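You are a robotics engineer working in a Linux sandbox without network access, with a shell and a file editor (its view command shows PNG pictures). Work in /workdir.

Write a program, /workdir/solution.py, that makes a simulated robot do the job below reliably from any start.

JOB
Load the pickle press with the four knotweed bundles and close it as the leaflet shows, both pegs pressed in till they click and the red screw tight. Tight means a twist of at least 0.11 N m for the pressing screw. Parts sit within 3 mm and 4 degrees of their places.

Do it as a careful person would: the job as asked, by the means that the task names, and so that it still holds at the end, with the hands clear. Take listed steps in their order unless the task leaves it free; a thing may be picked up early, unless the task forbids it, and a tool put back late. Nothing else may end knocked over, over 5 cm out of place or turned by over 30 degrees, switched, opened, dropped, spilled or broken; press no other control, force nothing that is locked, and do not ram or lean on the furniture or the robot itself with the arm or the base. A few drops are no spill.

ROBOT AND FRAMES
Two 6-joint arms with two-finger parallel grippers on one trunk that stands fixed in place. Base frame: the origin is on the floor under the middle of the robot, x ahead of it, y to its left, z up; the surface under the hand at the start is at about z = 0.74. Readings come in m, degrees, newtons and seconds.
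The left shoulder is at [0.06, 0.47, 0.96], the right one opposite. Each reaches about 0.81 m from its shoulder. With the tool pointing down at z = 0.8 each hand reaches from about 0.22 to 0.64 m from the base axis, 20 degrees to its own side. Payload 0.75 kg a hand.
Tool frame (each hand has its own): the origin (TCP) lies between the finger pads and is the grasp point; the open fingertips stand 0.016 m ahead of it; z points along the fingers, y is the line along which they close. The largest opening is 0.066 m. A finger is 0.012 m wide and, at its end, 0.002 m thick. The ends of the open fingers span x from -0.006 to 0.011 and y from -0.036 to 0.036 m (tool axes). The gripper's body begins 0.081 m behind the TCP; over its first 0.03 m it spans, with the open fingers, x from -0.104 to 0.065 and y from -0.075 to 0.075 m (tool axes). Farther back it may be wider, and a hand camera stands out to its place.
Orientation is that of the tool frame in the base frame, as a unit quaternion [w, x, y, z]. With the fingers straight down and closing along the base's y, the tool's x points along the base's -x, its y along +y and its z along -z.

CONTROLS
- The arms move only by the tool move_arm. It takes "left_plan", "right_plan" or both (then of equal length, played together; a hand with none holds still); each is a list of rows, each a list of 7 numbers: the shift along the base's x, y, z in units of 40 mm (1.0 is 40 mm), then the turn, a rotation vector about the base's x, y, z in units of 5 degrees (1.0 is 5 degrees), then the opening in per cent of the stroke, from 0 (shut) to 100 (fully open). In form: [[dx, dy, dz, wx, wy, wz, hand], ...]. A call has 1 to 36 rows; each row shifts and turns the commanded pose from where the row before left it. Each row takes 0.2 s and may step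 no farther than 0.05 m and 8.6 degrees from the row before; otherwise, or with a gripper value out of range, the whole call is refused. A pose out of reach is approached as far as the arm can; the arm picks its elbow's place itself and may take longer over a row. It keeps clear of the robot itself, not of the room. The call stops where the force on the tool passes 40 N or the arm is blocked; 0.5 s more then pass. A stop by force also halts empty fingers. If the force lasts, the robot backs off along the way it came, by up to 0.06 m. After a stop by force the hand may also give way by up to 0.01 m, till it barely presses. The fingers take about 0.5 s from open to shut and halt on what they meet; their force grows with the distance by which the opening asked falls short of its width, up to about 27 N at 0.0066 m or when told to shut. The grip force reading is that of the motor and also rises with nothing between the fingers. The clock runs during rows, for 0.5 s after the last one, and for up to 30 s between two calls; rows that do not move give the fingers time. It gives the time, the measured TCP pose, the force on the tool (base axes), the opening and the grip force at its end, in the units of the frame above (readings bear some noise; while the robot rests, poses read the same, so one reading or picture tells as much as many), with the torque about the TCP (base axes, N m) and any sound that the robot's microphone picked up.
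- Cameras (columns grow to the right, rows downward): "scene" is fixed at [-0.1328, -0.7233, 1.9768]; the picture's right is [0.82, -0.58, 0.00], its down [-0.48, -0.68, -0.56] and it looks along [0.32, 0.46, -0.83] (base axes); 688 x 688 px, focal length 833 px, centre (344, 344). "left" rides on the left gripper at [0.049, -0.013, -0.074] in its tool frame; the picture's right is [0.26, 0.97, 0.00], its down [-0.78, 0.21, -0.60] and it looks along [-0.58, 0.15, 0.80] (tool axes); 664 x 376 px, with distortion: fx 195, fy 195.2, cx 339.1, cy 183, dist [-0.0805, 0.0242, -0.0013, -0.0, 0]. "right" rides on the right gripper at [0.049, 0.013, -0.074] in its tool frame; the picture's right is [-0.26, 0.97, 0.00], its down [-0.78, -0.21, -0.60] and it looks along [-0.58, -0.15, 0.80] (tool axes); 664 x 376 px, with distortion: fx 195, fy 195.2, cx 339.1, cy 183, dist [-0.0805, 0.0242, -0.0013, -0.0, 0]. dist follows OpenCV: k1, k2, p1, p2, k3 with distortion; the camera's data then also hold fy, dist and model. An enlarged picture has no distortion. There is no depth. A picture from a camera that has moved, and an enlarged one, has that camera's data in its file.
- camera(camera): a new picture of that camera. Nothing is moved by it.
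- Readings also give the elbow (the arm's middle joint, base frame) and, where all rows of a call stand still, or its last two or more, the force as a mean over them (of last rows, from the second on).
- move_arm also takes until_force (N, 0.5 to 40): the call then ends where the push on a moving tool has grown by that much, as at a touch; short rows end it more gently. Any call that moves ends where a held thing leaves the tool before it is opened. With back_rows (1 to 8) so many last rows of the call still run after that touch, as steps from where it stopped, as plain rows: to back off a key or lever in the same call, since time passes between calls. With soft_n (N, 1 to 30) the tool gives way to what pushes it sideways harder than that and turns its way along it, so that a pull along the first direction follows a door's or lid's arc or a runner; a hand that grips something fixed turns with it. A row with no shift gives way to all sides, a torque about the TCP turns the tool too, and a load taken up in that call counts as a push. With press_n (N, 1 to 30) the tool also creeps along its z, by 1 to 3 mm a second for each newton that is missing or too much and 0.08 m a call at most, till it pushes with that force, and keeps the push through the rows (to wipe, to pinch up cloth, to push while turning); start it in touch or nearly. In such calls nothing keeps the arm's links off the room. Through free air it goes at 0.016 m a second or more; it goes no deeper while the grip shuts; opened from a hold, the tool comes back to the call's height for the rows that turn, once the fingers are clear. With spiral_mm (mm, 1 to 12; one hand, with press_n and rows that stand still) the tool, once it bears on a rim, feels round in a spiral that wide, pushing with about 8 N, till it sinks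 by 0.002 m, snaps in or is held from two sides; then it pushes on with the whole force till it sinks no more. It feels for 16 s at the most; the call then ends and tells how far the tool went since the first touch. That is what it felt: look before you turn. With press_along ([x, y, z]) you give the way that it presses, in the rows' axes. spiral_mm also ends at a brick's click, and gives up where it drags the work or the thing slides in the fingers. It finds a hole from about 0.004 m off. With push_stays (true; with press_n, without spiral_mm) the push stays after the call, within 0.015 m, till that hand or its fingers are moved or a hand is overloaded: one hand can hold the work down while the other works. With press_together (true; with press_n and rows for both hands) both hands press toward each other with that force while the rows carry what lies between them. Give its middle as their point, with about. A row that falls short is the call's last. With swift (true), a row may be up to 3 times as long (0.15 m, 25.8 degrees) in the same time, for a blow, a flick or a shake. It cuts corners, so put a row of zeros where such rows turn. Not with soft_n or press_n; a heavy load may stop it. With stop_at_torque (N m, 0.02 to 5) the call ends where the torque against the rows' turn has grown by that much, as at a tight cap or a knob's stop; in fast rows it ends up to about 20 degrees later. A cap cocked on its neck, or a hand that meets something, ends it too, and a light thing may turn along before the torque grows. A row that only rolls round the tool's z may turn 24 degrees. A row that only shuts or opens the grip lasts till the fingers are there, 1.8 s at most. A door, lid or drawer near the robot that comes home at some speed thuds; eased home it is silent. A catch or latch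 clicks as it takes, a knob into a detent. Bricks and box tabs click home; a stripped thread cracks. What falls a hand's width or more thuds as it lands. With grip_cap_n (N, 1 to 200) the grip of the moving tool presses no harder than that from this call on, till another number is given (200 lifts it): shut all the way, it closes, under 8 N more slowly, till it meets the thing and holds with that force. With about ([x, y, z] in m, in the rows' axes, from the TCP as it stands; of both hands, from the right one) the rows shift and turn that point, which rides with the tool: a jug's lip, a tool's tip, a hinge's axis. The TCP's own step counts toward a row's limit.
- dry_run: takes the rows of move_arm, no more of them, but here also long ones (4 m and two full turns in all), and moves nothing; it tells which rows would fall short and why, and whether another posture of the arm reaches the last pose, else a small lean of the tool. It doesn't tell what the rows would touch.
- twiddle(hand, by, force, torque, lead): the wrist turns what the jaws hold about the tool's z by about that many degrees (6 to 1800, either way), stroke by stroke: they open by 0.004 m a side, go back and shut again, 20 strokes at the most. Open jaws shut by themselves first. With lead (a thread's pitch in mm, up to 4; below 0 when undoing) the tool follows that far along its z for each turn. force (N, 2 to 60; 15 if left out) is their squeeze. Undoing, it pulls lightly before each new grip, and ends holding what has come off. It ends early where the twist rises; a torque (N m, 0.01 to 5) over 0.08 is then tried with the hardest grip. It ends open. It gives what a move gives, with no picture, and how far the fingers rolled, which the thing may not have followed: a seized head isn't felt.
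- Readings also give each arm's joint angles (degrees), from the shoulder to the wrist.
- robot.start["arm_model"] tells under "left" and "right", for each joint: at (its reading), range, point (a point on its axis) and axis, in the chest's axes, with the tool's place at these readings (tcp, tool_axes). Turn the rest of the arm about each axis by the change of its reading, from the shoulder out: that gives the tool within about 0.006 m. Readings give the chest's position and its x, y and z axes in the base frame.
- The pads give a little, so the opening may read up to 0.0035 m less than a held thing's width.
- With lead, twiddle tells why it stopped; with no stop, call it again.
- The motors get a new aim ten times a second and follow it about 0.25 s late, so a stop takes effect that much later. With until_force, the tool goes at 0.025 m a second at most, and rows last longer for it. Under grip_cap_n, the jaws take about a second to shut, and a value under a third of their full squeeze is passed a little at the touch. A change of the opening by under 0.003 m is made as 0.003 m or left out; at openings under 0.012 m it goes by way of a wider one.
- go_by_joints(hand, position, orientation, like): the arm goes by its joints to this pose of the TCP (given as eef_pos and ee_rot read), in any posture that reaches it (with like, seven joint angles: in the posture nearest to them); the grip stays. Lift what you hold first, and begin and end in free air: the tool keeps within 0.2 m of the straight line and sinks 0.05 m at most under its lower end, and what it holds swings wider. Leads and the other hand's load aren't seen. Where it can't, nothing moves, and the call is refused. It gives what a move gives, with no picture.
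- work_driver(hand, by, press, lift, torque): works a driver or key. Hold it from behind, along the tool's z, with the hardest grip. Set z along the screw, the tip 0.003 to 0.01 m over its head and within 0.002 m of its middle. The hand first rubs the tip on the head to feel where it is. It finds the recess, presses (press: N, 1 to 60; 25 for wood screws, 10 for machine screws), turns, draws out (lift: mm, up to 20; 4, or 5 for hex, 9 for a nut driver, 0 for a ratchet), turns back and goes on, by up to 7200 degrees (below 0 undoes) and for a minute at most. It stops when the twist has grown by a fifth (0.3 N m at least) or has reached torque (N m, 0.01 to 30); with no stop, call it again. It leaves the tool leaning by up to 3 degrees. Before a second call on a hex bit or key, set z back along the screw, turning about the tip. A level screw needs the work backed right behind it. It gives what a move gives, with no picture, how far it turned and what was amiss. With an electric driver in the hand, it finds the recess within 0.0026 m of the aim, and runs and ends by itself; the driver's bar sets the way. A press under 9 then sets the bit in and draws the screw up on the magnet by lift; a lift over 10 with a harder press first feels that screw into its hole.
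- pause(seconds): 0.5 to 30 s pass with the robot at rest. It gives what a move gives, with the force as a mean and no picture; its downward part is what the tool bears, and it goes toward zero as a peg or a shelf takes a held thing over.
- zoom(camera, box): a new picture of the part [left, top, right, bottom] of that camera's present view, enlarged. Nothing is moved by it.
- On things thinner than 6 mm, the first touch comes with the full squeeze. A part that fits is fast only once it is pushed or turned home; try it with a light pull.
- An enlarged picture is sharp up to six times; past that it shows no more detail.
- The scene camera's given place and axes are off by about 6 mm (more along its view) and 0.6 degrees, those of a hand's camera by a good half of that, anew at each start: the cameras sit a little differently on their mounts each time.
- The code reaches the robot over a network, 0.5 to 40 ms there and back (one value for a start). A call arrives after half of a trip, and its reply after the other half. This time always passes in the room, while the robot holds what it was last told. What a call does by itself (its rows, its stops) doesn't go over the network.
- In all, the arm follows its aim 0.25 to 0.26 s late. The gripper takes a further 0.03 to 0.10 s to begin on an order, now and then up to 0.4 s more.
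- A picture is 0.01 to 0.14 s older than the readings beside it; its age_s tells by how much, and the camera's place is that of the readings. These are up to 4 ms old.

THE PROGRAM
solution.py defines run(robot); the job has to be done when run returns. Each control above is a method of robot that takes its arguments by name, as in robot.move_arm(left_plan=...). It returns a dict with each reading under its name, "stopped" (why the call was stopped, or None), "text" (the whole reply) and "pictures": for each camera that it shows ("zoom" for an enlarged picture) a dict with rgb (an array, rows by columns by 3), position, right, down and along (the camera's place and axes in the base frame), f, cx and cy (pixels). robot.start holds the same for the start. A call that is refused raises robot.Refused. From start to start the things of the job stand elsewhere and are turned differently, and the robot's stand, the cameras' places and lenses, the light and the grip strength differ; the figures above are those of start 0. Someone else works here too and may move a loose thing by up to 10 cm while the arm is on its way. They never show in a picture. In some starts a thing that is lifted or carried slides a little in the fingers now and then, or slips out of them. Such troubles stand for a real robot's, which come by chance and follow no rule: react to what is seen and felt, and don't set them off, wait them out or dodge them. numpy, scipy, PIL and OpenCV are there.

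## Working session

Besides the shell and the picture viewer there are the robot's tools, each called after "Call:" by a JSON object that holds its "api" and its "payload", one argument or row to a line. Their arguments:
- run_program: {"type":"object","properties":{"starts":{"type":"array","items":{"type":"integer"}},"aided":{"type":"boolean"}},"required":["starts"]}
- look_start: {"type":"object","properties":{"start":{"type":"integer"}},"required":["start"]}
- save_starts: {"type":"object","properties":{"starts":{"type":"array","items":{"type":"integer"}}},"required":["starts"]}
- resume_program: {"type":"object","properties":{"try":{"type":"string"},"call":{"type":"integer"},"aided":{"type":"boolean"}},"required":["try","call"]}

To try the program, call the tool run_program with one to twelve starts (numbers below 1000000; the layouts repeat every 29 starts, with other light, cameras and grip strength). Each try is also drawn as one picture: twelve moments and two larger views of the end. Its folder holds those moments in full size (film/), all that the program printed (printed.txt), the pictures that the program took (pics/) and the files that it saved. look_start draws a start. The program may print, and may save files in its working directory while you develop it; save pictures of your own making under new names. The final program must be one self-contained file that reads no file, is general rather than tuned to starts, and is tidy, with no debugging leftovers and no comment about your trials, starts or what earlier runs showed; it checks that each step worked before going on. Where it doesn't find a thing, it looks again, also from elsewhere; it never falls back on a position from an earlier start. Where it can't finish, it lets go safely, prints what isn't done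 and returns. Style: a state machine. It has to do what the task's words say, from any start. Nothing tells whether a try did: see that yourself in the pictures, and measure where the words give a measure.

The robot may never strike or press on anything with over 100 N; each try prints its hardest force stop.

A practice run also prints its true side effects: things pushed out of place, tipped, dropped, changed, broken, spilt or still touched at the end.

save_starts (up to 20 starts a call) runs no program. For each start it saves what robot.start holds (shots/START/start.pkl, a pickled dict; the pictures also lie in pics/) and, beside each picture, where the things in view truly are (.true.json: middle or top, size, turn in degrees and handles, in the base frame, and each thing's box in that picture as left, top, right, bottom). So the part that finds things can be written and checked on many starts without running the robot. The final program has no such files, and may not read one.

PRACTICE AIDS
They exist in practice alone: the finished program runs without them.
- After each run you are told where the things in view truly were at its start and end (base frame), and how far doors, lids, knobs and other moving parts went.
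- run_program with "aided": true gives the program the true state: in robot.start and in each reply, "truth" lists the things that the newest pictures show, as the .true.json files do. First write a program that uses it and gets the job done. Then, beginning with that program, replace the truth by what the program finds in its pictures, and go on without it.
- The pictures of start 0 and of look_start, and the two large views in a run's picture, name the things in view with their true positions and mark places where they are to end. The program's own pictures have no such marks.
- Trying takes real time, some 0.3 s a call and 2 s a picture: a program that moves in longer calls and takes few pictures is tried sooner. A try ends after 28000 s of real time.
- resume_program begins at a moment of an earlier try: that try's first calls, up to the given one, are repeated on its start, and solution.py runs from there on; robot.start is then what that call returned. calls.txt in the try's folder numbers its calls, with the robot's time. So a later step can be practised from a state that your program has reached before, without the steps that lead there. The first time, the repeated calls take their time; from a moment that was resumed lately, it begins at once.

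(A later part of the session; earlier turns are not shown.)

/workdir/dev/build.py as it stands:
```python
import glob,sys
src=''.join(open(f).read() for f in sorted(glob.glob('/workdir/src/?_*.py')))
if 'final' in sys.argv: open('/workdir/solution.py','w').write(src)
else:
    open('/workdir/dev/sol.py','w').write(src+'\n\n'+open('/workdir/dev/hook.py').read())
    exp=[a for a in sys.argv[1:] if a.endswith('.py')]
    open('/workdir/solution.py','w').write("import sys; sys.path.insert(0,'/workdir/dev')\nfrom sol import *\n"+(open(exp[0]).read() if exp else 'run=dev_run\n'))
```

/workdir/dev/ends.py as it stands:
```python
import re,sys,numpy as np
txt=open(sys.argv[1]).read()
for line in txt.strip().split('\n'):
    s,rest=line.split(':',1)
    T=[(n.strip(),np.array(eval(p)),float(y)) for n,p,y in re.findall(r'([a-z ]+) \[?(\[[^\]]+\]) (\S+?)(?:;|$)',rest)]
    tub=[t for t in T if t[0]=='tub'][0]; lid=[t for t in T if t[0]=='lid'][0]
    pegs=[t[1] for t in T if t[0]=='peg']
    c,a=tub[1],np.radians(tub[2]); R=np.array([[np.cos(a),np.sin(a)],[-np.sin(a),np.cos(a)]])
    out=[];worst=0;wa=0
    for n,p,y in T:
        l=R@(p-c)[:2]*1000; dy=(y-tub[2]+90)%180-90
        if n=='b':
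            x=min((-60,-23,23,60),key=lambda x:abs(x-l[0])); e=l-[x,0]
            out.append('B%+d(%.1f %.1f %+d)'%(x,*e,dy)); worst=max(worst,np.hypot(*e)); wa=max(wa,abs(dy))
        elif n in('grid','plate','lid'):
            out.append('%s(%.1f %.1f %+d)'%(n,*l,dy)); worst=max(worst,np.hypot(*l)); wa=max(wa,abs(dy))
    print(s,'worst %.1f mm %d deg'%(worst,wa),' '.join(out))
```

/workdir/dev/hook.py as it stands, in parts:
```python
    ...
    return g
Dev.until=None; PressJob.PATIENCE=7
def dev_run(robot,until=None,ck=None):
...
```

Call:
{"api": "run_program", "payload": {
  "starts": [123,124,125,126,127,128,129,130,131,132]
}}

```text
start 123: the program ran to its end; ended at 1101 s after 760 calls; force stops 0; side effects: none; picture: runs/075_start123/film.png
truly, at the start (base frame, m): pickle press tub middle [0.451, 0.046, 0.773], turned -12.0 degrees; drain grid middle [0.46, 0.266, 0.761], turned 0.0 degrees; knotweed bundle middle [0.379, 0.388, 0.762], turned 2.0 degrees; knotweed bundle middle [0.433, 0.393, 0.762], turned -2.0 degrees; knotweed bundle middle [0.487, 0.389, 0.762], turned 1.0 degrees; knotweed bundle middle [0.663, 0.429, 0.754], turned -68.0 degrees; pressing plate middle [0.397, -0.108, 0.758], turned -3.0 degrees; pickle press lid middle [0.437, -0.237, 0.761], turned -2.0 degrees; locking peg middle [0.599, -0.4, 0.75], turned -17.0 degrees; locking peg middle [0.327, -0.339, 0.758], turned -105.0 degrees; pressing screw middle [0.665, -0.324, 0.753], turned 172.0 degrees; pickle press board middle [0.438, -0.221, 0.754], turned -92.0 degrees; knotweed bundle board middle [0.46, 0.328, 0.744], turned -90.0 degrees; pickle press leaflet middle [0.73, 0.048, 0.873], turned -81.0 degrees
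truly, at the end (base frame, m): pickle press tub middle [0.407, 0.081, 0.773], turned -7.0 degrees; drain grid middle [0.406, 0.082, 0.757], turned -7.0 degrees; knotweed bundle middle [0.346, 0.089, 0.762], turned -7.0 degrees; knotweed bundle middle [0.468, 0.075, 0.762], turned 173.0 degrees; knotweed bundle middle [0.383, 0.084, 0.762], turned -6.0 degrees; knotweed bundle middle [0.429, 0.079, 0.762], turned 174.0 degrees; pressing plate middle [0.407, 0.081, 0.786], turned -7.0 degrees; pickle press lid middle [0.407, 0.081, 0.813], turned -7.0 degrees; locking peg middle [0.311, 0.092, 0.811], turned -95.0 degrees; locking peg middle [0.502, 0.07, 0.811], turned -79.0 degrees; pressing screw middle [0.407, 0.081, 0.821], turned 172.0 degrees; pickle press board middle [0.438, -0.221, 0.754], turned -92.0 degrees
The press is loaded and closed, both pegs have clicked and the screw is tight.

start 124: the program ran to its end; ended at 1405 s after 918 calls; force stops 0; side effects: none; picture: runs/075_start124/film.png
truly, at the start (base frame, m): pickle press tub middle [0.483, 0.029, 0.773], turned -10.0 degrees; drain grid middle [0.51, 0.216, 0.761], turned 0.0 degrees; knotweed bundle middle [0.474, 0.462, 0.754], turned -86.0 degrees; knotweed bundle middle [0.483, 0.343, 0.762], turned -2.0 degrees; knotweed bundle middle [0.537, 0.339, 0.762], turned 1.0 degrees; knotweed bundle middle [0.74, 0.381, 0.754], turned -158.0 degrees; pressing plate middle [0.511, -0.149, 0.758], turned -6.0 degrees; pickle press lid middle [0.5, -0.269, 0.761], turned -6.0 degrees; locking peg middle [0.486, -0.475, 0.75], turned -179.0 degrees; locking peg middle [0.361, -0.472, 0.75], turned -3.0 degrees; pressing screw middle [0.606, -0.518, 0.753], turned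 135.0 degrees; pickle press board middle [0.501, -0.253, 0.754], turned -96.0 degrees; knotweed bundle board middle [0.51, 0.278, 0.744], turned -90.0 degrees
truly, at the end (base frame, m): pickle press tub middle [0.399, 0.044, 0.773], turned -90.0 degrees; drain grid middle [0.398, 0.044, 0.757], turned 90.0 degrees; knotweed bundle middle [0.398, 0.105, 0.762], turned -90.0 degrees; knotweed bundle middle [0.399, -0.015, 0.762], turned -89.0 degrees; knotweed bundle middle [0.398, 0.067, 0.762], turned 91.0 degrees; knotweed bundle middle [0.398, 0.02, 0.762], turned 90.0 degrees; pressing plate middle [0.399, 0.045, 0.786], turned -90.0 degrees; pickle press lid middle [0.398, 0.044, 0.813], turned -90.0 degrees; locking peg middle [0.398, 0.14, 0.811], turned -158.0 degrees; locking peg middle [0.399, -0.052, 0.811], turned 166.0 degrees; pressing screw middle [0.398, 0.044, 0.821], turned -180.0 degrees
Trying to lay the four bundles on the grid: the bundle is not where it was
Trying to lay the four bundles on the grid: the bundle slipped out of the fingers
Trying to lay the four bundles on the grid: no hand could bring the bundle to its place
Trying to put the lid on: the lid has slid in the fingers
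The press is loaded and closed, both pegs have clicked and the screw is tight.

start 125: the program ran to its end; ended at 1183 s after 845 calls; force stops 0; side effects: none; picture: runs/075_start125/film.png
truly, at the start (base frame, m): pickle press tub middle [0.477, 0.073, 0.773], turned -179.0 degrees; drain grid middle [0.46, 0.266, 0.761], turned 0.0 degrees; knotweed bundle middle [0.366, 0.486, 0.758], turned -29.0 degrees; knotweed bundle middle [0.417, 0.377, 0.762], turned 20.0 degrees; knotweed bundle middle [0.487, 0.389, 0.762], turned 1.0 degrees; knotweed bundle middle [0.587, 0.24, 0.754], turned -2.0 degrees; pressing plate middle [0.423, -0.095, 0.758], turned -134.0 degrees; pickle press lid middle [0.452, -0.258, 0.761], turned 0.0 degrees; locking peg middle [0.296, -0.345, 0.75], turned 23.0 degrees; locking peg middle [0.738, -0.229, 0.75], turned 72.0 degrees; pressing screw middle [0.491, -0.424, 0.751], turned -125.0 degrees; pickle press board middle [0.452, -0.242, 0.754], turned -90.0 degrees; knotweed bundle board middle [0.46, 0.328, 0.744], turned -90.0 degrees; pickle press leaflet middle [0.726, 0.028, 0.873], turned -93.0 degrees
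truly, at the end (base frame, m): pickle press tub middle [0.35, 0.07, 0.773], turned -86.0 degrees; drain grid middle [0.351, 0.071, 0.757], turned 94.0 degrees; knotweed bundle middle [0.355, 0.01, 0.762], turned 94.0 degrees; knotweed bundle middle [0.347, 0.13, 0.762], turned -86.0 degrees; knotweed bundle middle [0.348, 0.093, 0.762], turned 94.0 degrees; knotweed bundle middle [0.351, 0.048, 0.762], turned 94.0 degrees; pressing plate middle [0.35, 0.069, 0.786], turned -86.0 degrees; pickle press lid middle [0.351, 0.07, 0.813], turned 94.0 degrees; locking peg middle [0.344, 0.166, 0.811], turned -141.0 degrees; locking peg middle [0.356, -0.026, 0.811], turned -73.0 degrees; pressing screw middle [0.351, 0.07, 0.821], turned 124.0 degrees; pickle press board middle [0.453, -0.241, 0.754], turned -90.0 degrees
Trying to put the grid into the tub: the grid has slid in the fingers
Trying to lay the four bundles on the grid: the bundle does not sit in its place
Trying to press both pegs in till they click: no hand could bring the peg to its place
Trying to press both pegs in till they click: no hand could bring the peg to its place
The press is loaded and closed, both pegs have clicked and the screw is tight.

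start 126: the program ran to its end; ended at 2111 s after 1568 calls; force stops 0; side effects: none; picture: runs/075_start126/film.png
truly, at the start (base frame, m): pickle press tub middle [0.458, -0.007, 0.773], turned -175.0 degrees; drain grid middle [0.461, 0.217, 0.761], turned -2.0 degrees; knotweed bundle middle [0.384, 0.342, 0.762], turned 0.0 degrees; knotweed bundle middle [0.438, 0.345, 0.762], turned -4.0 degrees; knotweed bundle middle [0.492, 0.339, 0.762], turned -1.0 degrees; knotweed bundle middle [0.611, 0.324, 0.754], turned -10.0 degrees; pressing plate middle [0.411, -0.163, 0.758], turned 4.0 degrees; pickle press lid middle [0.419, -0.283, 0.761], turned 4.0 degrees; locking peg middle [0.335, -0.518, 0.75], turned 83.0 degrees; locking peg middle [0.638, -0.266, 0.75], turned -149.0 degrees; pressing screw middle [0.411, -0.449, 0.753], turned 82.0 degrees; pickle press board middle [0.418, -0.267, 0.754], turned -86.0 degrees; knotweed bundle board middle [0.463, 0.279, 0.744], turned -92.0 degrees; pickle press leaflet middle [0.725, 0.01, 0.873], turned -90.0 degrees
truly, at the end (base frame, m): pickle press tub middle [0.333, 0.06, 0.773], turned 175.0 degrees; drain grid middle [0.334, 0.059, 0.757], turned -5.0 degrees; knotweed bundle middle [0.31, 0.062, 0.762], turned -5.0 degrees; knotweed bundle middle [0.391, 0.055, 0.762], turned 175.0 degrees; knotweed bundle middle [0.358, 0.059, 0.762], turned 176.0 degrees; knotweed bundle middle [0.274, 0.065, 0.762], turned 175.0 degrees; pressing plate middle [0.333, 0.061, 0.786], turned -5.0 degrees; pickle press lid middle [0.333, 0.06, 0.813], turned -5.0 degrees; locking peg middle [0.428, 0.052, 0.811], turned -168.0 degrees; locking peg middle [0.237, 0.069, 0.811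], turned -29.0 degrees; pressing screw middle [0.333, 0.06, 0.821], turned 115.0 degrees; pickle press board middle [0.418, -0.267, 0.754], turned -86.0 degrees
Trying to find the parts: not found: screw
Trying to stand the tub within easy reach: the tub is not where it was
Trying to stand the tub within easy reach: the tub is not where it was
Trying to put the grid into the tub: the grid caught on the tub
Trying to lay the four bundles on the grid: no hand could bring the bundle to its place
Trying to lay the four bundles on the grid: the bundle does not sit in its place
Trying to lay the four bundles on the grid: the bundle does not sit in its place
Trying to lay the four bundles on the grid: the fingers met something on the way to the bundle
Trying to lay the four bundles on the grid: the bundle does not sit in its place
Trying to lay the four bundles on the grid: the bundle does not sit in its place
Trying to lay the four bundles on the grid: the bundle does not sit in its place
Trying to lay the four bundles on the grid: the bundle does not come to its place
Trying to lay the four bundles on the grid: the bundle does not sit in its place
Trying to lay the four bundles on the grid: the bundle does not sit in its place
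Trying to lay the four bundles on the grid: the bundle does not come to its place
Trying to lay the four bundles on the grid: the bundle does not sit in its place
Trying to lay the four bundles on the grid: the bundle is not where it was
Trying to lay the four bundles on the grid: the bundle is not where it was
The press is loaded and closed, both pegs have clicked and the screw is tight.

start 127: the program ran to its end; ended at 1475 s after 981 calls; force stops 0; side effects: none; picture: runs/075_start127/film.png
truly, at the start (base frame, m): pickle press tub middle [0.508, 0.165, 0.773], turned -96.0 degrees; drain grid middle [0.476, 0.366, 0.761], turned 0.0 degrees; knotweed bundle middle [0.395, 0.488, 0.762], turned 2.0 degrees; knotweed bundle middle [0.449, 0.493, 0.762], turned -2.0 degrees; knotweed bundle middle [0.503, 0.489, 0.762], turned 1.0 degrees; knotweed bundle middle [0.579, 0.502, 0.762], turned 3.0 degrees; pressing plate middle [0.483, -0.03, 0.758], turned -4.0 degrees; pickle press lid middle [0.474, -0.15, 0.761], turned -4.0 degrees; locking peg middle [0.298, -0.371, 0.75], turned -114.0 degrees; locking peg middle [0.371, -0.397, 0.75], turned 73.0 degrees; pressing screw middle [0.439, -0.311, 0.753], turned 96.0 degrees; pickle press board middle [0.475, -0.134, 0.754], turned -94.0 degrees; knotweed bundle board middle [0.476, 0.428, 0.744], turned -90.0 degrees
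truly, at the end (base frame, m): pickle press tub middle [0.426, 0.146, 0.773], turned 163.0 degrees; drain grid middle [0.427, 0.144, 0.757], turned 163.0 degrees; knotweed bundle middle [0.482, 0.122, 0.762], turned 163.0 degrees; knotweed bundle middle [0.366, 0.165, 0.762], turned -16.0 degrees; knotweed bundle middle [0.431, 0.34, 0.762], turned -90.0 degrees; knotweed bundle middle [0.579, 0.502, 0.762], turned 3.0 degrees; pressing plate middle [0.483, -0.03, 0.758], turned -4.0 degrees; pickle press lid middle [0.474, -0.15, 0.761], turned -4.0 degrees; locking peg middle [0.298, -0.371, 0.75], turned -114.0 degrees; locking peg middle [0.371, -0.397, 0.75], turned 73.0 degrees; pressing screw middle [0.439, -0.311, 0.753], turned 96.0 degrees
Trying to lay the four bundles on the grid: the bundle does not sit in its place
Trying to lay the four bundles on the grid: the bundle does not sit in its place
Trying to lay the four bundles on the grid: the bundle met something on the way down
Trying to lay the four bundles on the grid: the bundle met something on the way down
Trying to lay the four bundles on the grid: the bundle met something on the way down
Trying to lay the four bundles on the grid: the left arm was held back: something is in its way
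Trying to lay the four bundles on the grid: the tub is not where it was
Trying to lay the four bundles on the grid: not found: tub
Trying to lay the four bundles on the grid: the bundle is not where it was
Trying to lay the four bundles on the grid: the bundle caught on the tub
Trying to lay the four bundles on the grid: the bundle caught on the tub
Trying to lay the four bundles on the grid: the bundle caught on the tub
Trying to lay the four bundles on the grid: the bundle caught on the tub
Trying to lay the four bundles on the grid: the bundle caught on the tub
Trying to lay the four bundles on the grid: the bundle caught on the tub
Trying to lay the four bundles on the grid: the bundle caught on the tub
Trying to lay the four bundles on the grid: the bundle caught on the tub
Trying to lay the four bundles on the grid: the bundle caught on the tub
Trying to lay the four bundles on the grid: the bundle caught on the tub
Trying to lay the four bundles on the grid: the bundle caught on the tub
Trying to lay the four bundles on the grid: the bundle caught on the tub
Trying to lay the four bundles on the grid: the bundle caught on the tub
Trying to lay the four bundles on the grid: the bundle caught on the tub
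Trying to lay the four bundles on the grid: the bundle caught on the tub
Not done: lay the four bundles on the grid; put the plate on the bundles; put the lid on; press both pegs in till they click; put the screw into the lid; tighten the screw

start 128: the program ran to its end; ended at 1244 s after 876 calls; force stops 0; side effects: none; picture: runs/075_start128/film.png
truly, at the start (base frame, m): pickle press tub middle [0.42, 0.105, 0.773], turned -92.0 degrees; drain grid middle [0.468, 0.291, 0.761], turned 172.0 degrees; knotweed bundle middle [0.299, 0.48, 0.762], turned 13.0 degrees; knotweed bundle middle [0.372, 0.443, 0.762], turned -3.0 degrees; knotweed bundle middle [0.426, 0.439, 0.762], turned 0.0 degrees; knotweed bundle middle [0.526, 0.482, 0.759], turned 60.0 degrees; pressing plate middle [0.416, -0.084, 0.758], turned -1.0 degrees; pickle press lid middle [0.414, -0.204, 0.761], turned -1.0 degrees; locking peg middle [0.658, -0.265, 0.75], turned -114.0 degrees; locking peg middle [0.379, -0.338, 0.758], turned 57.0 degrees; pressing screw middle [0.5, -0.419, 0.753], turned 150.0 degrees; pickle press board middle [0.414, -0.188, 0.754], turned -91.0 degrees; pickle press leaflet middle [0.679, 0.08, 0.873], turned -91.0 degrees; knotweed bundle board middle [0.399, 0.378, 0.744], turned -91.0 degrees
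truly, at the end (base frame, m): pickle press tub middle [0.351, 0.064, 0.773], turned 177.0 degrees; drain grid middle [0.352, 0.065, 0.757], turned 177.0 degrees; knotweed bundle middle [0.329, 0.067, 0.762], turned -2.0 degrees; knotweed bundle middle [0.413, 0.064, 0.762], turned 179.0 degrees; knotweed bundle middle [0.292, 0.07, 0.762], turned -3.0 degrees; knotweed bundle middle [0.374, 0.063, 0.762], turned -3.0 degrees; pressing plate middle [0.351, 0.064, 0.786], turned -3.0 degrees; pickle press lid middle [0.352, 0.064, 0.813], turned -3.0 degrees; locking peg middle [0.256, 0.068, 0.811], turned -52.0 degrees; locking peg middle [0.447, 0.059, 0.811], turned -62.0 degrees; pressing screw middle [0.352, 0.064, 0.821], turned 178.0 degrees; pickle press board middle [0.414, -0.188, 0.754], turned -91.0 degrees; knotweed bundle board middle [0.399, 0.378, 0.744], turned -91.0 degrees
Trying to stand the tub within easy reach: the tub met something on the way down
Trying to lay the four bundles on the grid: the bundle does not sit in its place
Trying to lay the four bundles on the grid: the left arm cannot follow the way
The press is loaded and closed, both pegs have clicked and the screw is tight.

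start 129: the program ran to its end; ended at 1231 s after 812 calls; force stops 0; side effects: none; picture: runs/075_start129/film.png
truly, at the start (base frame, m): pickle press tub middle [0.42, -0.047, 0.773], turned 2.0 degrees; drain grid middle [0.477, 0.118, 0.759], turned 64.0 degrees; knotweed bundle middle [0.61, 0.41, 0.754], turned 88.0 degrees; knotweed bundle middle [0.383, 0.343, 0.762], turned -2.0 degrees; knotweed bundle middle [0.453, 0.308, 0.762], turned -148.0 degrees; knotweed bundle middle [0.564, 0.285, 0.754], turned -14.0 degrees; pressing plate middle [0.393, -0.189, 0.758], turned 2.0 degrees; pickle press lid middle [0.396, -0.309, 0.761], turned 2.0 degrees; locking peg middle [0.548, -0.314, 0.75], turned -61.0 degrees; locking peg middle [0.291, -0.168, 0.758], turned 116.0 degrees; pressing screw middle [0.541, -0.423, 0.753], turned -35.0 degrees; knotweed bundle board middle [0.41, 0.278, 0.744], turned -90.0 degrees; pickle press board middle [0.396, -0.293, 0.754], turned -88.0 degrees; pickle press leaflet middle [0.675, 0.01, 0.873], turned -90.0 degrees
truly, at the end (base frame, m): pickle press tub middle [0.309, 0.042, 0.773], turned 92.0 degrees; drain grid middle [0.308, 0.042, 0.757], turned 92.0 degrees; knotweed bundle middle [0.309, 0.019, 0.762], turned 93.0 degrees; knotweed bundle middle [0.312, -0.018, 0.762], turned 92.0 degrees; knotweed bundle middle [0.307, 0.103, 0.762], turned -89.0 degrees; knotweed bundle middle [0.307, 0.066, 0.762], turned 92.0 degrees; pressing plate middle [0.309, 0.043, 0.786], turned -88.0 degrees; pickle press lid middle [0.309, 0.042, 0.813], turned -88.0 degrees; locking peg middle [0.305, 0.138, 0.811], turned -144.0 degrees; locking peg middle [0.312, -0.054, 0.811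], turned -62.0 degrees; pressing screw middle [0.309, 0.042, 0.821], turned 112.0 degrees; pickle press board middle [0.396, -0.293, 0.754], turned -88.0 degrees; knotweed bundle board middle [0.41, 0.278, 0.744], turned -90.0 degrees
The press is loaded and closed, both pegs have clicked and the screw is tight.

start 130: the program ran to its end; ended at 1266 s after 896 calls; force stops 0; side effects: none; picture: runs/075_start130/film.png
truly, at the start (base frame, m): pickle press tub middle [0.365, 0.089, 0.773], turned -149.0 degrees; drain grid middle [0.36, 0.266, 0.761], turned 0.0 degrees; knotweed bundle middle [0.451, 0.529, 0.754], turned 43.0 degrees; knotweed bundle middle [0.333, 0.393, 0.762], turned -2.0 degrees; knotweed bundle middle [0.387, 0.389, 0.762], turned 1.0 degrees; knotweed bundle middle [0.494, 0.401, 0.759], turned 132.0 degrees; pressing plate middle [0.363, -0.135, 0.758], turned 0.0 degrees; pickle press lid middle [0.362, -0.255, 0.761], turned 0.0 degrees; locking peg middle [0.273, -0.037, 0.75], turned -87.0 degrees; pressing screw middle [0.418, -0.443, 0.753], turned 28.0 degrees; pickle press board middle [0.362, -0.239, 0.754], turned -90.0 degrees; knotweed bundle board middle [0.36, 0.328, 0.744], turned -90.0 degrees; pickle press leaflet middle [0.631, 0.061, 0.873], turned -91.0 degrees
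truly, at the end (base frame, m): pickle press tub middle [0.336, 0.073, 0.773], turned 162.0 degrees; drain grid middle [0.335, 0.074, 0.757], turned 162.0 degrees; knotweed bundle middle [0.357, 0.066, 0.762], turned 162.0 degrees; knotweed bundle middle [0.315, 0.08, 0.762], turned -18.0 degrees; knotweed bundle middle [0.279, 0.092, 0.762], turned -19.0 degrees; knotweed bundle middle [0.395, 0.053, 0.762], turned -19.0 degrees; pressing plate middle [0.336, 0.076, 0.786], turned 162.0 degrees; pickle press lid middle [0.337, 0.073, 0.813], turned 162.0 degrees; locking peg middle [0.245, 0.103, 0.811], turned -59.0 degrees; pressing screw middle [0.337, 0.073, 0.821], turned 117.0 degrees; knotweed bundle board middle [0.36, 0.328, 0.744], turned -90.0 degrees; pickle press board middle [0.362, -0.239, 0.754], turned -90.0 degrees
The press is loaded and closed, both pegs have clicked and the screw is tight.

start 131: the program ran to its end; ended at 1342 s after 924 calls; force stops 0; side effects: none; picture: runs/075_start131/film.png
truly, at the start (base frame, m): pickle press tub middle [0.385, -0.036, 0.773], turned 117.0 degrees; drain grid middle [0.41, 0.166, 0.761], turned 0.0 degrees; knotweed bundle middle [0.329, 0.288, 0.762], turned 2.0 degrees; knotweed bundle middle [0.383, 0.293, 0.762], turned -2.0 degrees; knotweed bundle middle [0.437, 0.289, 0.762], turned 1.0 degrees; knotweed bundle middle [0.512, 0.275, 0.762], turned 78.0 degrees; pressing plate middle [0.41, -0.239, 0.758], turned 0.0 degrees; pickle press lid middle [0.41, -0.359, 0.761], turned 0.0 degrees; locking peg middle [0.554, -0.258, 0.75], turned -2.0 degrees; locking peg middle [0.564, -0.331, 0.75], turned -71.0 degrees; pressing screw middle [0.337, -0.574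, 0.753], turned -7.0 degrees; pickle press board middle [0.41, -0.343, 0.754], turned -90.0 degrees; knotweed bundle board middle [0.41, 0.228, 0.744], turned -90.0 degrees; pickle press leaflet middle [0.676, -0.02, 0.873], turned -91.0 degrees
truly, at the end (base frame, m): pickle press tub middle [0.298, -0.035, 0.773], turned 91.0 degrees; drain grid middle [0.297, -0.035, 0.757], turned 91.0 degrees; knotweed bundle middle [0.296, 0.025, 0.762], turned -89.0 degrees; knotweed bundle middle [0.298, -0.093, 0.762], turned 92.0 degrees; knotweed bundle middle [0.298, -0.013, 0.762], turned -89.0 degrees; knotweed bundle middle [0.298, -0.058, 0.762], turned 92.0 degrees; pressing plate middle [0.297, -0.035, 0.786], turned 91.0 degrees; pickle press lid middle [0.298, -0.036, 0.813], turned 91.0 degrees; locking peg middle [0.3, -0.131, 0.811], turned 99.0 degrees; locking peg middle [0.296, 0.061, 0.811], turned -33.0 degrees; pressing screw middle [0.298, -0.036, 0.821], turned -164.0 degrees; knotweed bundle board middle [0.41, 0.228, 0.744], turned -90.0 degrees; pickle press board middle [0.41, -0.343, 0.754], turned -90.0 degrees
Trying to press both pegs in till they click: the fingers met something on the way to the peg
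Trying to press both pegs in till they click: the peg did not find its hole
The press is loaded and closed, both pegs have clicked and the screw is tight.

start 132: the program ran to its end; ended at 1251 s after 870 calls; force stops 0; side effects: none; picture: runs/075_start132/film.png
truly, at the start (base frame, m): pickle press tub middle [0.472, 0.083, 0.773], turned 1.0 degrees; drain grid middle [0.501, 0.263, 0.761], turned 8.0 degrees; knotweed bundle middle [0.37, 0.386, 0.762], turned 4.0 degrees; knotweed bundle middle [0.424, 0.393, 0.762], turned 0.0 degrees; knotweed bundle middle [0.478, 0.381, 0.762], turned -2.0 degrees; knotweed bundle middle [0.687, 0.448, 0.754], turned -168.0 degrees; pressing plate middle [0.46, -0.139, 0.758], turned 0.0 degrees; pickle press lid middle [0.46, -0.259, 0.761], turned 0.0 degrees; locking peg middle [0.317, -0.027, 0.75], turned -136.0 degrees; locking peg middle [0.597, -0.424, 0.75], turned 174.0 degrees; pressing screw middle [0.359, -0.396, 0.761], turned 144.0 degrees; knotweed bundle board middle [0.453, 0.329, 0.744], turned -88.0 degrees; pickle press board middle [0.46, -0.243, 0.754], turned -90.0 degrees; pickle press leaflet middle [0.73, 0.017, 0.873], turned -85.0 degrees
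truly, at the end (base frame, m): pickle press tub middle [0.402, 0.094, 0.773], turned -16.0 degrees; drain grid middle [0.402, 0.094, 0.757], turned -16.0 degrees; knotweed bundle middle [0.46, 0.077, 0.762], turned 165.0 degrees; knotweed bundle middle [0.345, 0.111, 0.762], turned -15.0 degrees; knotweed bundle middle [0.424, 0.088, 0.762], turned 165.0 degrees; knotweed bundle middle [0.379, 0.1, 0.762], turned -16.0 degrees; pressing plate middle [0.401, 0.094, 0.786], turned -16.0 degrees; pickle press lid middle [0.402, 0.094, 0.813], turned -16.0 degrees; locking peg middle [0.494, 0.068, 0.811], turned 100.0 degrees; locking peg middle [0.31, 0.12, 0.811], turned -64.0 degrees; pressing screw middle [0.402, 0.094, 0.821], turned 105.0 degrees; pickle press board middle [0.46, -0.243, 0.754], turned -90.0 degrees
Trying to put the screw into the lid: the fingers met something on the way to the screw
The press is loaded and closed, both pegs have clicked and the screw is tight.
```

```bash
cd /workdir; cat > dev/e075.txt <<'EOF'
123: tub [0.407, 0.081, 0.773] -7; grid [0.406, 0.082, 0.757] -7; b [0.346, 0.089, 0.762] -7; b [0.468, 0.075, 0.762] 173; b [0.383, 0.084, 0.762] -6; b [0.429, 0.079, 0.762] 174; plate [0.407, 0.081, 0.786] -7; lid [0.407, 0.081, 0.813] -7
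124: tub [0.399, 0.044, 0.773] -90; grid [0.398, 0.044, 0.757] 90; b [0.398, 0.105, 0.762] -90; b [0.399, -0.015, 0.762] -89; b [0.398, 0.067, 0.762] 91; b [0.398, 0.02, 0.762] 90; plate [0.399, 0.045, 0.786] -90; lid [0.398, 0.044, 0.813] -90
125: tub [0.35, 0.07, 0.773] -86; grid [0.351, 0.071, 0.757] 94; b [0.355, 0.01, 0.762] 94; b [0.347, 0.13, 0.762] -86; b [0.348, 0.093, 0.762] 94; b [0.351, 0.048, 0.762] 94; plate [0.35, 0.069, 0.786] -86; lid [0.351, 0.07, 0.813] 94
126: tub [0.333, 0.06, 0.773] 175; grid [0.334, 0.059, 0.757] -5; b [0.31, 0.062, 0.762] -5; b [0.391, 0.055, 0.762] 175; b [0.358, 0.059, 0.762] 176; b [0.274, 0.065, 0.762] 175; plate [0.333, 0.061, 0.786] -5; lid [0.333, 0.06, 0.813] -5
128: tub [0.351, 0.064, 0.773] 177; grid [0.352, 0.065, 0.757] 177; b [0.329, 0.067, 0.762] -2; b [0.413, 0.064, 0.762] 179; b [0.292, 0.07, 0.762] -3; b [0.374, 0.063, 0.762] -3; plate [0.351, 0.064, 0.786] -3; lid [0.352, 0.064, 0.813] -3
129: tub [0.309, 0.042, 0.773] 92; grid [0.308, 0.042, 0.757] 92; b [0.309, 0.019, 0.762] 93; b [0.312, -0.018, 0.762] 92; b [0.307, 0.103, 0.762] -89; b [0.307, 0.066, 0.762] 92; plate [0.309, 0.043, 0.786] -88; lid [0.309, 0.042, 0.813] -88
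130: tub [0.336, 0.073, 0.773] 162; grid [0.335, 0.074, 0.757] 162; b [0.357, 0.066, 0.762] 162; b [0.315, 0.08, 0.762] -18; b [0.279, 0.092, 0.762] -19; b [0.395, 0.053, 0.762] -19; plate [0.336, 0.076, 0.786] 162; lid [0.337, 0.073, 0.813] 162
131: tub [0.298, -0.035, 0.773] 91; grid [0.297, -0.035, 0.757] 91; b [0.296, 0.025, 0.762] -89; b [0.298, -0.093, 0.762] 92; b [0.298, -0.013, 0.762] -89; b [0.298, -0.058, 0.762] 92; plate [0.297, -0.035, 0.786] 91; lid [0.298, -0.036, 0.813] 91
132: tub [0.402, 0.094, 0.773] -16; grid [0.402, 0.094, 0.757] -16; b [0.46, 0.077, 0.762] 165; b [0.345, 0.111, 0.762] -15; b [0.424, 0.088, 0.762] 165; b [0.379, 0.1, 0.762] -16; plate [0.401, 0.094, 0.786] -16; lid [0.402, 0.094, 0.813] -16
EOF
python3 dev/ends.py dev/e075.txt; ls runs/075_start127/film
```

```text
123 worst 2.0 mm 1 deg grid(-1.1 0.9 +0) B-60(-1.5 0.5 +0) B+60(1.3 1.5 +0) B-23(-1.2 0.1 +1) B+23(-0.9 0.7 +1) plate(0.0 0.0 +0) lid(0.0 0.0 +0)
124 worst 1.4 mm 1 deg grid(-0.0 -1.0 +0) B-60(-1.0 -1.0 +0) B+60(-1.0 -0.0 +1) B-23(-0.0 -1.0 +1) B+23(1.0 -1.0 +0) plate(-1.0 0.0 +0) lid(-0.0 -1.0 +0)
125 worst 1.4 mm 0 deg grid(-0.9 1.1 +0) B+60(0.2 0.8 +0) B-60(-0.1 1.2 +0) B-23(-0.1 -0.4 +0) B+23(-1.0 -0.5 +0) plate(1.0 -0.1 +0) lid(0.1 1.0 +0)
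126 worst 2.3 mm 1 deg grid(-1.1 0.9 +0) B+23(0.1 0.0 +0) B-60(1.8 -0.1 +0) B-23(-2.0 -1.2 +1) B+60(-0.8 0.2 +0) plate(0.1 -1.0 +0) lid(0.0 0.0 +0)
128 worst 3.8 mm 2 deg grid(-0.9 -1.1 +0) B+23(-0.9 -1.8 +1) B-60(-1.9 -3.2 +2) B+60(-0.8 -2.9 +0) B-23(-0.0 -0.2 +0) plate(0.0 0.0 +0) lid(-1.0 -0.1 +0)
129 worst 1.6 mm 1 deg grid(0.0 1.0 +0) B-23(0.0 0.8 +1) B-60(-0.1 -0.9 +0) B+60(1.0 -0.1 -1) B+23(1.1 1.2 +0) plate(1.0 -0.0 +0) lid(0.0 0.0 +0)
130 worst 3.0 mm 1 deg grid(1.3 -0.6 +0) B-23(0.9 0.2 +0) B+23(-0.9 -0.2 +0) B+60(0.1 -0.5 -1) B-60(-2.3 0.8 -1) plate(0.9 -2.9 +0) lid(-1.0 -0.3 +0)
131 worst 2.2 mm 1 deg grid(0.0 1.0 +0) B+60(0.0 1.0 +0) B-60(2.0 1.0 +1) B+23(-1.0 -0.4 +0) B-23(0.0 0.4 +1) plate(0.0 1.0 +0) lid(-1.0 0.0 +0)
132 worst 1.0 mm 1 deg grid(0.0 0.0 +0) B+60(0.4 -0.4 +1) B-60(0.5 0.6 +1) B+23(-0.2 0.3 +1) B-23(-0.8 -0.6 +0) plate(-1.0 -0.3 +0) lid(0.0 0.0 +0)
00_0s.png
01_53s.png
02_90s.png
03_151s.png
04_219s.png
05_345s.png
06_492s.png
07_738s.png
08_864s.png
09_1065s.png
10_1245s.png
11_1475s.png
```

View /workdir/runs/075_start127/film.png

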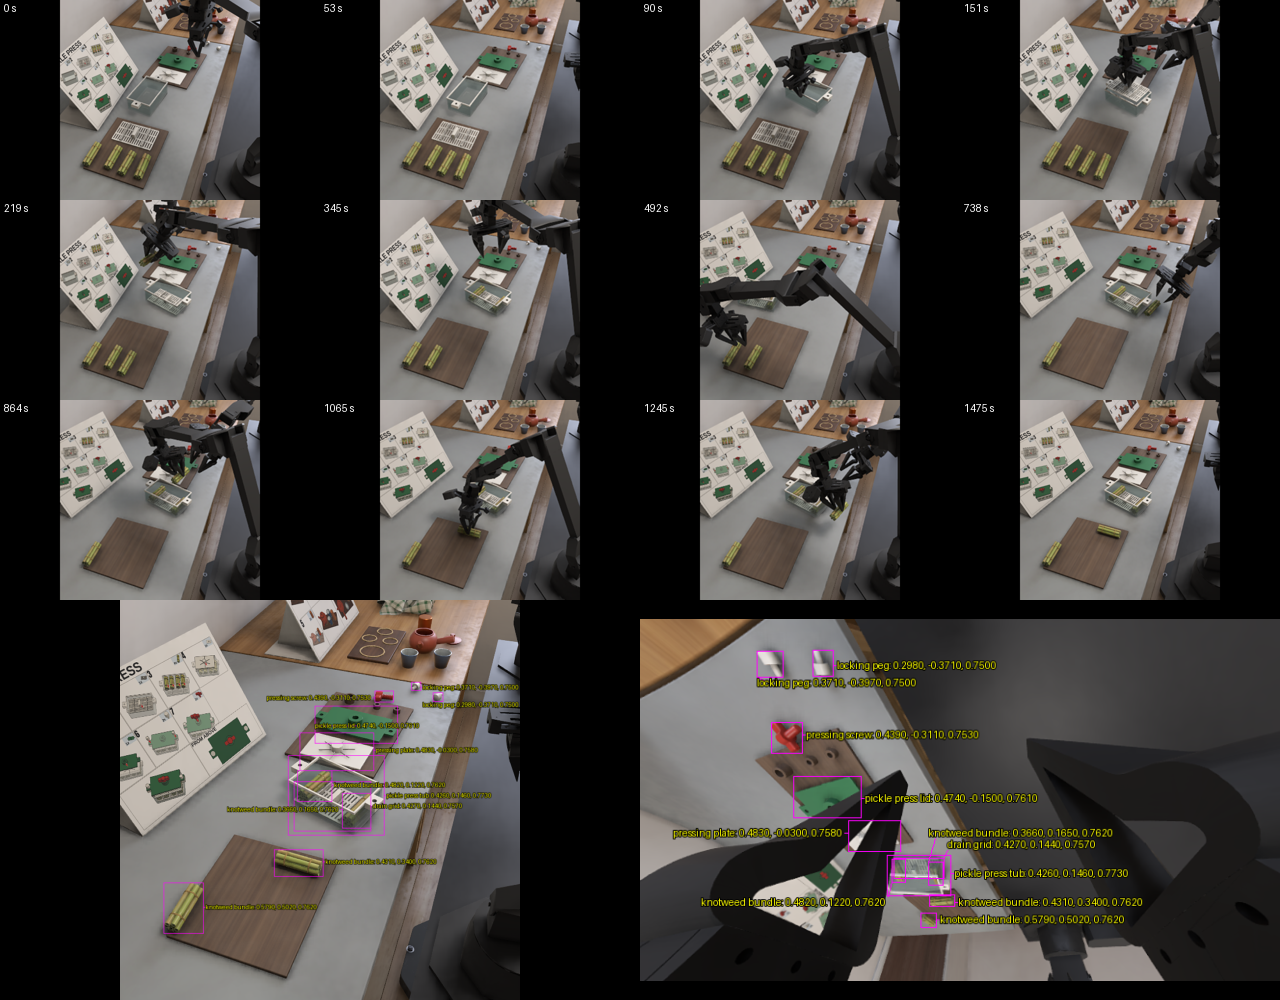

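```bash
cd /workdir; sed -i 's/PressJob.PATIENCE=7/PressJob.PATIENCE=9/' dev/hook.py; python3 dev/build.py; awk '$2>470 && $2<900' runs/075_start127/calls.txt | awk '{printf "%s:%d:%s ", $1,$2,substr($4,1,1)} END{print ""}' | cut -c1-3000; cat runs/075_start127/pics/400_zoom.json | cut -c1-600
```

```text
306:474:m 307:475:m 308:485:m 309:492:m 310:492:z 311:492:z 312:494:m 313:496:m 314:498:m 315:498:z 316:500:m 317:502:m 318:505:m 319:506:m 320:508:m 321:508:z 322:509:m 323:511:m 324:511:z 325:515:m 326:515:z 327:517:z 328:517:z 329:517:z 330:517:z 331:517:z 332:524:m 333:524:z 334:524:z 335:525:z 336:525:z 337:525:z 338:537:m 339:541:m 340:541:z 341:541:z 342:541:z 343:541:z 344:541:z 345:548:m 346:548:z 347:548:z 348:548:z 349:548:z 350:548:z 351:557:m 352:557:z 353:557:z 354:557:z 355:557:z 356:557:z 357:566:m 358:566:z 359:566:z 360:566:z 361:567:z 362:567:z 363:580:m 364:580:z 365:580:z 366:580:z 367:581:z 368:581:z 369:591:m 370:591:z 371:591:z 372:591:z 373:591:z 374:591:z 375:604:m 376:604:z 377:604:z 378:604:z 379:604:z 380:604:z 381:617:m 382:617:z 383:617:z 384:617:z 385:617:z 386:617:z 387:629:m 388:630:z 389:630:z 390:630:z 391:630:z 392:630:z 393:635:z 394:643:m 395:643:z 396:645:m 397:645:z 398:647:m 399:649:m 400:650:m 401:652:m 402:653:m 403:654:m 404:657:m 405:658:m 406:663:m 407:663:z 408:665:m 409:667:m 410:667:z 411:669:m 412:671:m 413:673:m 414:675:m 415:676:m 416:677:z 417:679:m 418:681:m 419:681:z 420:684:m 421:684:z 422:686:m 423:688:m 424:688:z 425:690:m 426:691:m 427:693:m 428:695:m 429:696:m 430:698:m 431:699:m 432:701:m 433:703:m 434:703:z 435:712:m 436:712:z 437:712:z 438:713:z 439:713:z 440:713:z 441:713:z 442:713:z 443:713:z 444:714:z 445:714:z 446:718:m 447:718:z 448:718:z 449:719:z 450:719:z 451:719:z 452:723:z 453:727:m 454:728:z 455:728:z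 456:728:z 457:733:m 458:737:m 459:737:z 460:738:m 461:741:m 462:741:z 463:743:m 464:745:m 465:746:m 466:748:m 467:748:z 468:749:m 469:751:m 470:751:z 471:757:m 472:757:z 473:760:m 474:768:m 475:771:m 476:771:z 477:774:m 478:776:m 479:778:m 480:778:z 481:778:z 482:778:z 483:779:z 484:779:z 485:779:z 486:779:z 487:782:m 488:784:m 489:786:m 490:786:z 491:786:z 492:787:z 493:787:z 494:787:z 495:788:z 496:791:m 497:793:m 498:795:m 499:795:z 500:795:z 501:797:z 502:798:z 503:798:z 504:798:z 505:801:m 506:803:m 507:803:z 508:803:z 509:803:z 510:804:z 511:804:z 512:804:z 513:807:m 514:808:m 515:810:m 516:812:m 517:814:m 518:816:m 519:816:z 520:820:m 521:820:z 522:823:m 523:823:z 524:826:m 525:828:m 526:830:m 527:830:z 528:830:z 529:831:z 530:831:z 531:831:z 532:832:z 533:834:m 534:836:m 535:838:m 536:838:z 537:838:z 538:839:z 539:839:z 540:839:z 541:840:z 542:842:m 543:844:m 544:845:m 545:847:m 546:849:m 547:852:m 548:856:m 549:856:z 550:861:m 551:861:z 552:864:m 553:864:z 554:867:m 555:869:m 556:869:z 557:869:z 558:869:z 559:870:z 560:870:z 561:870:z 562:873:m 563:874:m 564:876:m 565:878:m 566:880:m 567:882:m 568:886:m 569:890:m 570:890:z 571:892:m 572:894:m 573:894:z 574:896:m 575:898:m 576:899:m 
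{"position": [0.2711, -0.0821, 1.0018], "right": [-0.6626, 0.7456, 0.0713], "down": [0.6364, 0.5103, 0.5784], "along": [0.3949, 0.4287, -0.8126], "f": 184.3, "cx": 336.8, "cy": 182.0, "age_s": 0.1}
```

Call:
{"api": "run_program", "payload": {
  "starts": [127,128,126],
  "aided": true
}}

```text
start 127: the program ran to its end; ended at 1166 s after 794 calls; force stops 0; side effects: none; picture: runs/076_start127/film.png
truly, at the start (base frame, m): pickle press tub middle [0.508, 0.165, 0.773], turned -96.0 degrees; drain grid middle [0.476, 0.366, 0.761], turned 0.0 degrees; knotweed bundle middle [0.395, 0.488, 0.762], turned 2.0 degrees; knotweed bundle middle [0.449, 0.493, 0.762], turned -2.0 degrees; knotweed bundle middle [0.503, 0.489, 0.762], turned 1.0 degrees; knotweed bundle middle [0.579, 0.502, 0.762], turned 3.0 degrees; pressing plate middle [0.483, -0.03, 0.758], turned -4.0 degrees; pickle press lid middle [0.474, -0.15, 0.761], turned -4.0 degrees; locking peg middle [0.298, -0.371, 0.75], turned -114.0 degrees; locking peg middle [0.371, -0.397, 0.75], turned 73.0 degrees; pressing screw middle [0.439, -0.311, 0.753], turned 96.0 degrees; pickle press board middle [0.475, -0.134, 0.754], turned -94.0 degrees; knotweed bundle board middle [0.476, 0.428, 0.744], turned -90.0 degrees
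truly, at the end (base frame, m): pickle press tub middle [0.429, 0.147, 0.773], turned 165.0 degrees; drain grid middle [0.429, 0.147, 0.757], turned 165.0 degrees; knotweed bundle middle [0.489, 0.13, 0.762], turned 165.0 degrees; knotweed bundle middle [0.372, 0.162, 0.762], turned -15.0 degrees; knotweed bundle middle [0.452, 0.142, 0.762], turned 166.0 degrees; knotweed bundle middle [0.407, 0.154, 0.762], turned -15.0 degrees; pressing plate middle [0.429, 0.148, 0.786], turned -16.0 degrees; pickle press lid middle [0.429, 0.147, 0.813], turned -16.0 degrees; locking peg middle [0.522, 0.122, 0.811], turned 34.0 degrees; locking peg middle [0.337, 0.172, 0.811], turned -132.0 degrees; pressing screw middle [0.429, 0.147, 0.821], turned 107.0 degrees
[794] The press is loaded and closed, both pegs have clicked and the screw is tight.

start 128: the program ran to its end; ended at 300 s after 162 calls; force stops 0; side effects: none; picture: runs/076_start128/film.png
truly, at the start (base frame, m): pickle press tub middle [0.42, 0.105, 0.773], turned -92.0 degrees; drain grid middle [0.468, 0.291, 0.761], turned 172.0 degrees; knotweed bundle middle [0.299, 0.48, 0.762], turned 13.0 degrees; knotweed bundle middle [0.372, 0.443, 0.762], turned -3.0 degrees; knotweed bundle middle [0.426, 0.439, 0.762], turned 0.0 degrees; knotweed bundle middle [0.526, 0.482, 0.759], turned 60.0 degrees; pressing plate middle [0.416, -0.084, 0.758], turned -1.0 degrees; pickle press lid middle [0.414, -0.204, 0.761], turned -1.0 degrees; locking peg middle [0.658, -0.265, 0.75], turned -114.0 degrees; locking peg middle [0.379, -0.338, 0.758], turned 57.0 degrees; pressing screw middle [0.5, -0.419, 0.753], turned 150.0 degrees; pickle press board middle [0.414, -0.188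, 0.754], turned -91.0 degrees; pickle press leaflet middle [0.679, 0.08, 0.873], turned -91.0 degrees; knotweed bundle board middle [0.399, 0.378, 0.744], turned -91.0 degrees
truly, at the end (base frame, m): pickle press tub middle [0.357, 0.095, 0.773], turned -179.0 degrees; drain grid middle [0.464, 0.292, 0.761], turned 172.0 degrees; knotweed bundle middle [0.299, 0.48, 0.762], turned 13.0 degrees; knotweed bundle middle [0.372, 0.443, 0.762], turned -3.0 degrees; knotweed bundle middle [0.426, 0.439, 0.762], turned 0.0 degrees; knotweed bundle middle [0.526, 0.482, 0.759], turned 60.0 degrees; pressing plate middle [0.416, -0.084, 0.758], turned -1.0 degrees; pickle press lid middle [0.414, -0.204, 0.761], turned -1.0 degrees; locking peg middle [0.658, -0.265, 0.75], turned -114.0 degrees; locking peg middle [0.379, -0.338, 0.758], turned 57.0 degrees; pressing screw middle [0.5, -0.419, 0.753], turned 150.0 degrees; pickle press board middle [0.414, -0.188, 0.754], turned -91.0 degrees; knotweed bundle board middle [0.399, 0.378, 0.744], turned -91.0 degrees
[162] Not done: put the grid into the tub; lay the four bundles on the grid; put the plate on the bundles; put the lid on; press both pegs in till they click; put the screw into the lid; tighten the screw

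start 126: the program ran to its end; ended at 2180 s after 1412 calls; force stops 0; side effects: pickle screw on the floor; picture: runs/076_start126/film.png
truly, at the start (base frame, m): pickle press tub middle [0.458, -0.007, 0.773], turned -175.0 degrees; drain grid middle [0.461, 0.217, 0.761], turned -2.0 degrees; knotweed bundle middle [0.384, 0.342, 0.762], turned 0.0 degrees; knotweed bundle middle [0.438, 0.345, 0.762], turned -4.0 degrees; knotweed bundle middle [0.492, 0.339, 0.762], turned -1.0 degrees; knotweed bundle middle [0.611, 0.324, 0.754], turned -10.0 degrees; pressing plate middle [0.411, -0.163, 0.758], turned 4.0 degrees; pickle press lid middle [0.419, -0.283, 0.761], turned 4.0 degrees; locking peg middle [0.335, -0.518, 0.75], turned 83.0 degrees; locking peg middle [0.638, -0.266, 0.75], turned -149.0 degrees; pressing screw middle [0.411, -0.449, 0.753], turned 82.0 degrees; pickle press board middle [0.418, -0.267, 0.754], turned -86.0 degrees; knotweed bundle board middle [0.463, 0.279, 0.744], turned -92.0 degrees; pickle press leaflet middle [0.725, 0.01, 0.873], turned -90.0 degrees
truly, at the end (base frame, m): pickle press tub middle [0.35, 0.044, 0.773], turned 171.0 degrees; drain grid middle [0.35, 0.044, 0.757], turned -9.0 degrees; knotweed bundle middle [0.328, 0.049, 0.762], turned 172.0 degrees; knotweed bundle middle [0.41, 0.033, 0.762], turned 171.0 degrees; knotweed bundle middle [0.372, 0.041, 0.762], turned -10.0 degrees; knotweed bundle middle [0.292, 0.054, 0.762], turned 171.0 degrees; pressing plate middle [0.35, 0.044, 0.786], turned -9.0 degrees; pickle press lid middle [0.35, 0.043, 0.813], turned -9.0 degrees; locking peg middle [0.444, 0.027, 0.812], turned 166.0 degrees; locking peg middle [0.256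, 0.058, 0.811], turned -81.0 degrees; pickle press board middle [0.418, -0.267, 0.754], turned -86.0 degrees
[1412] Not done: put the screw into the lid; tighten the screw
```

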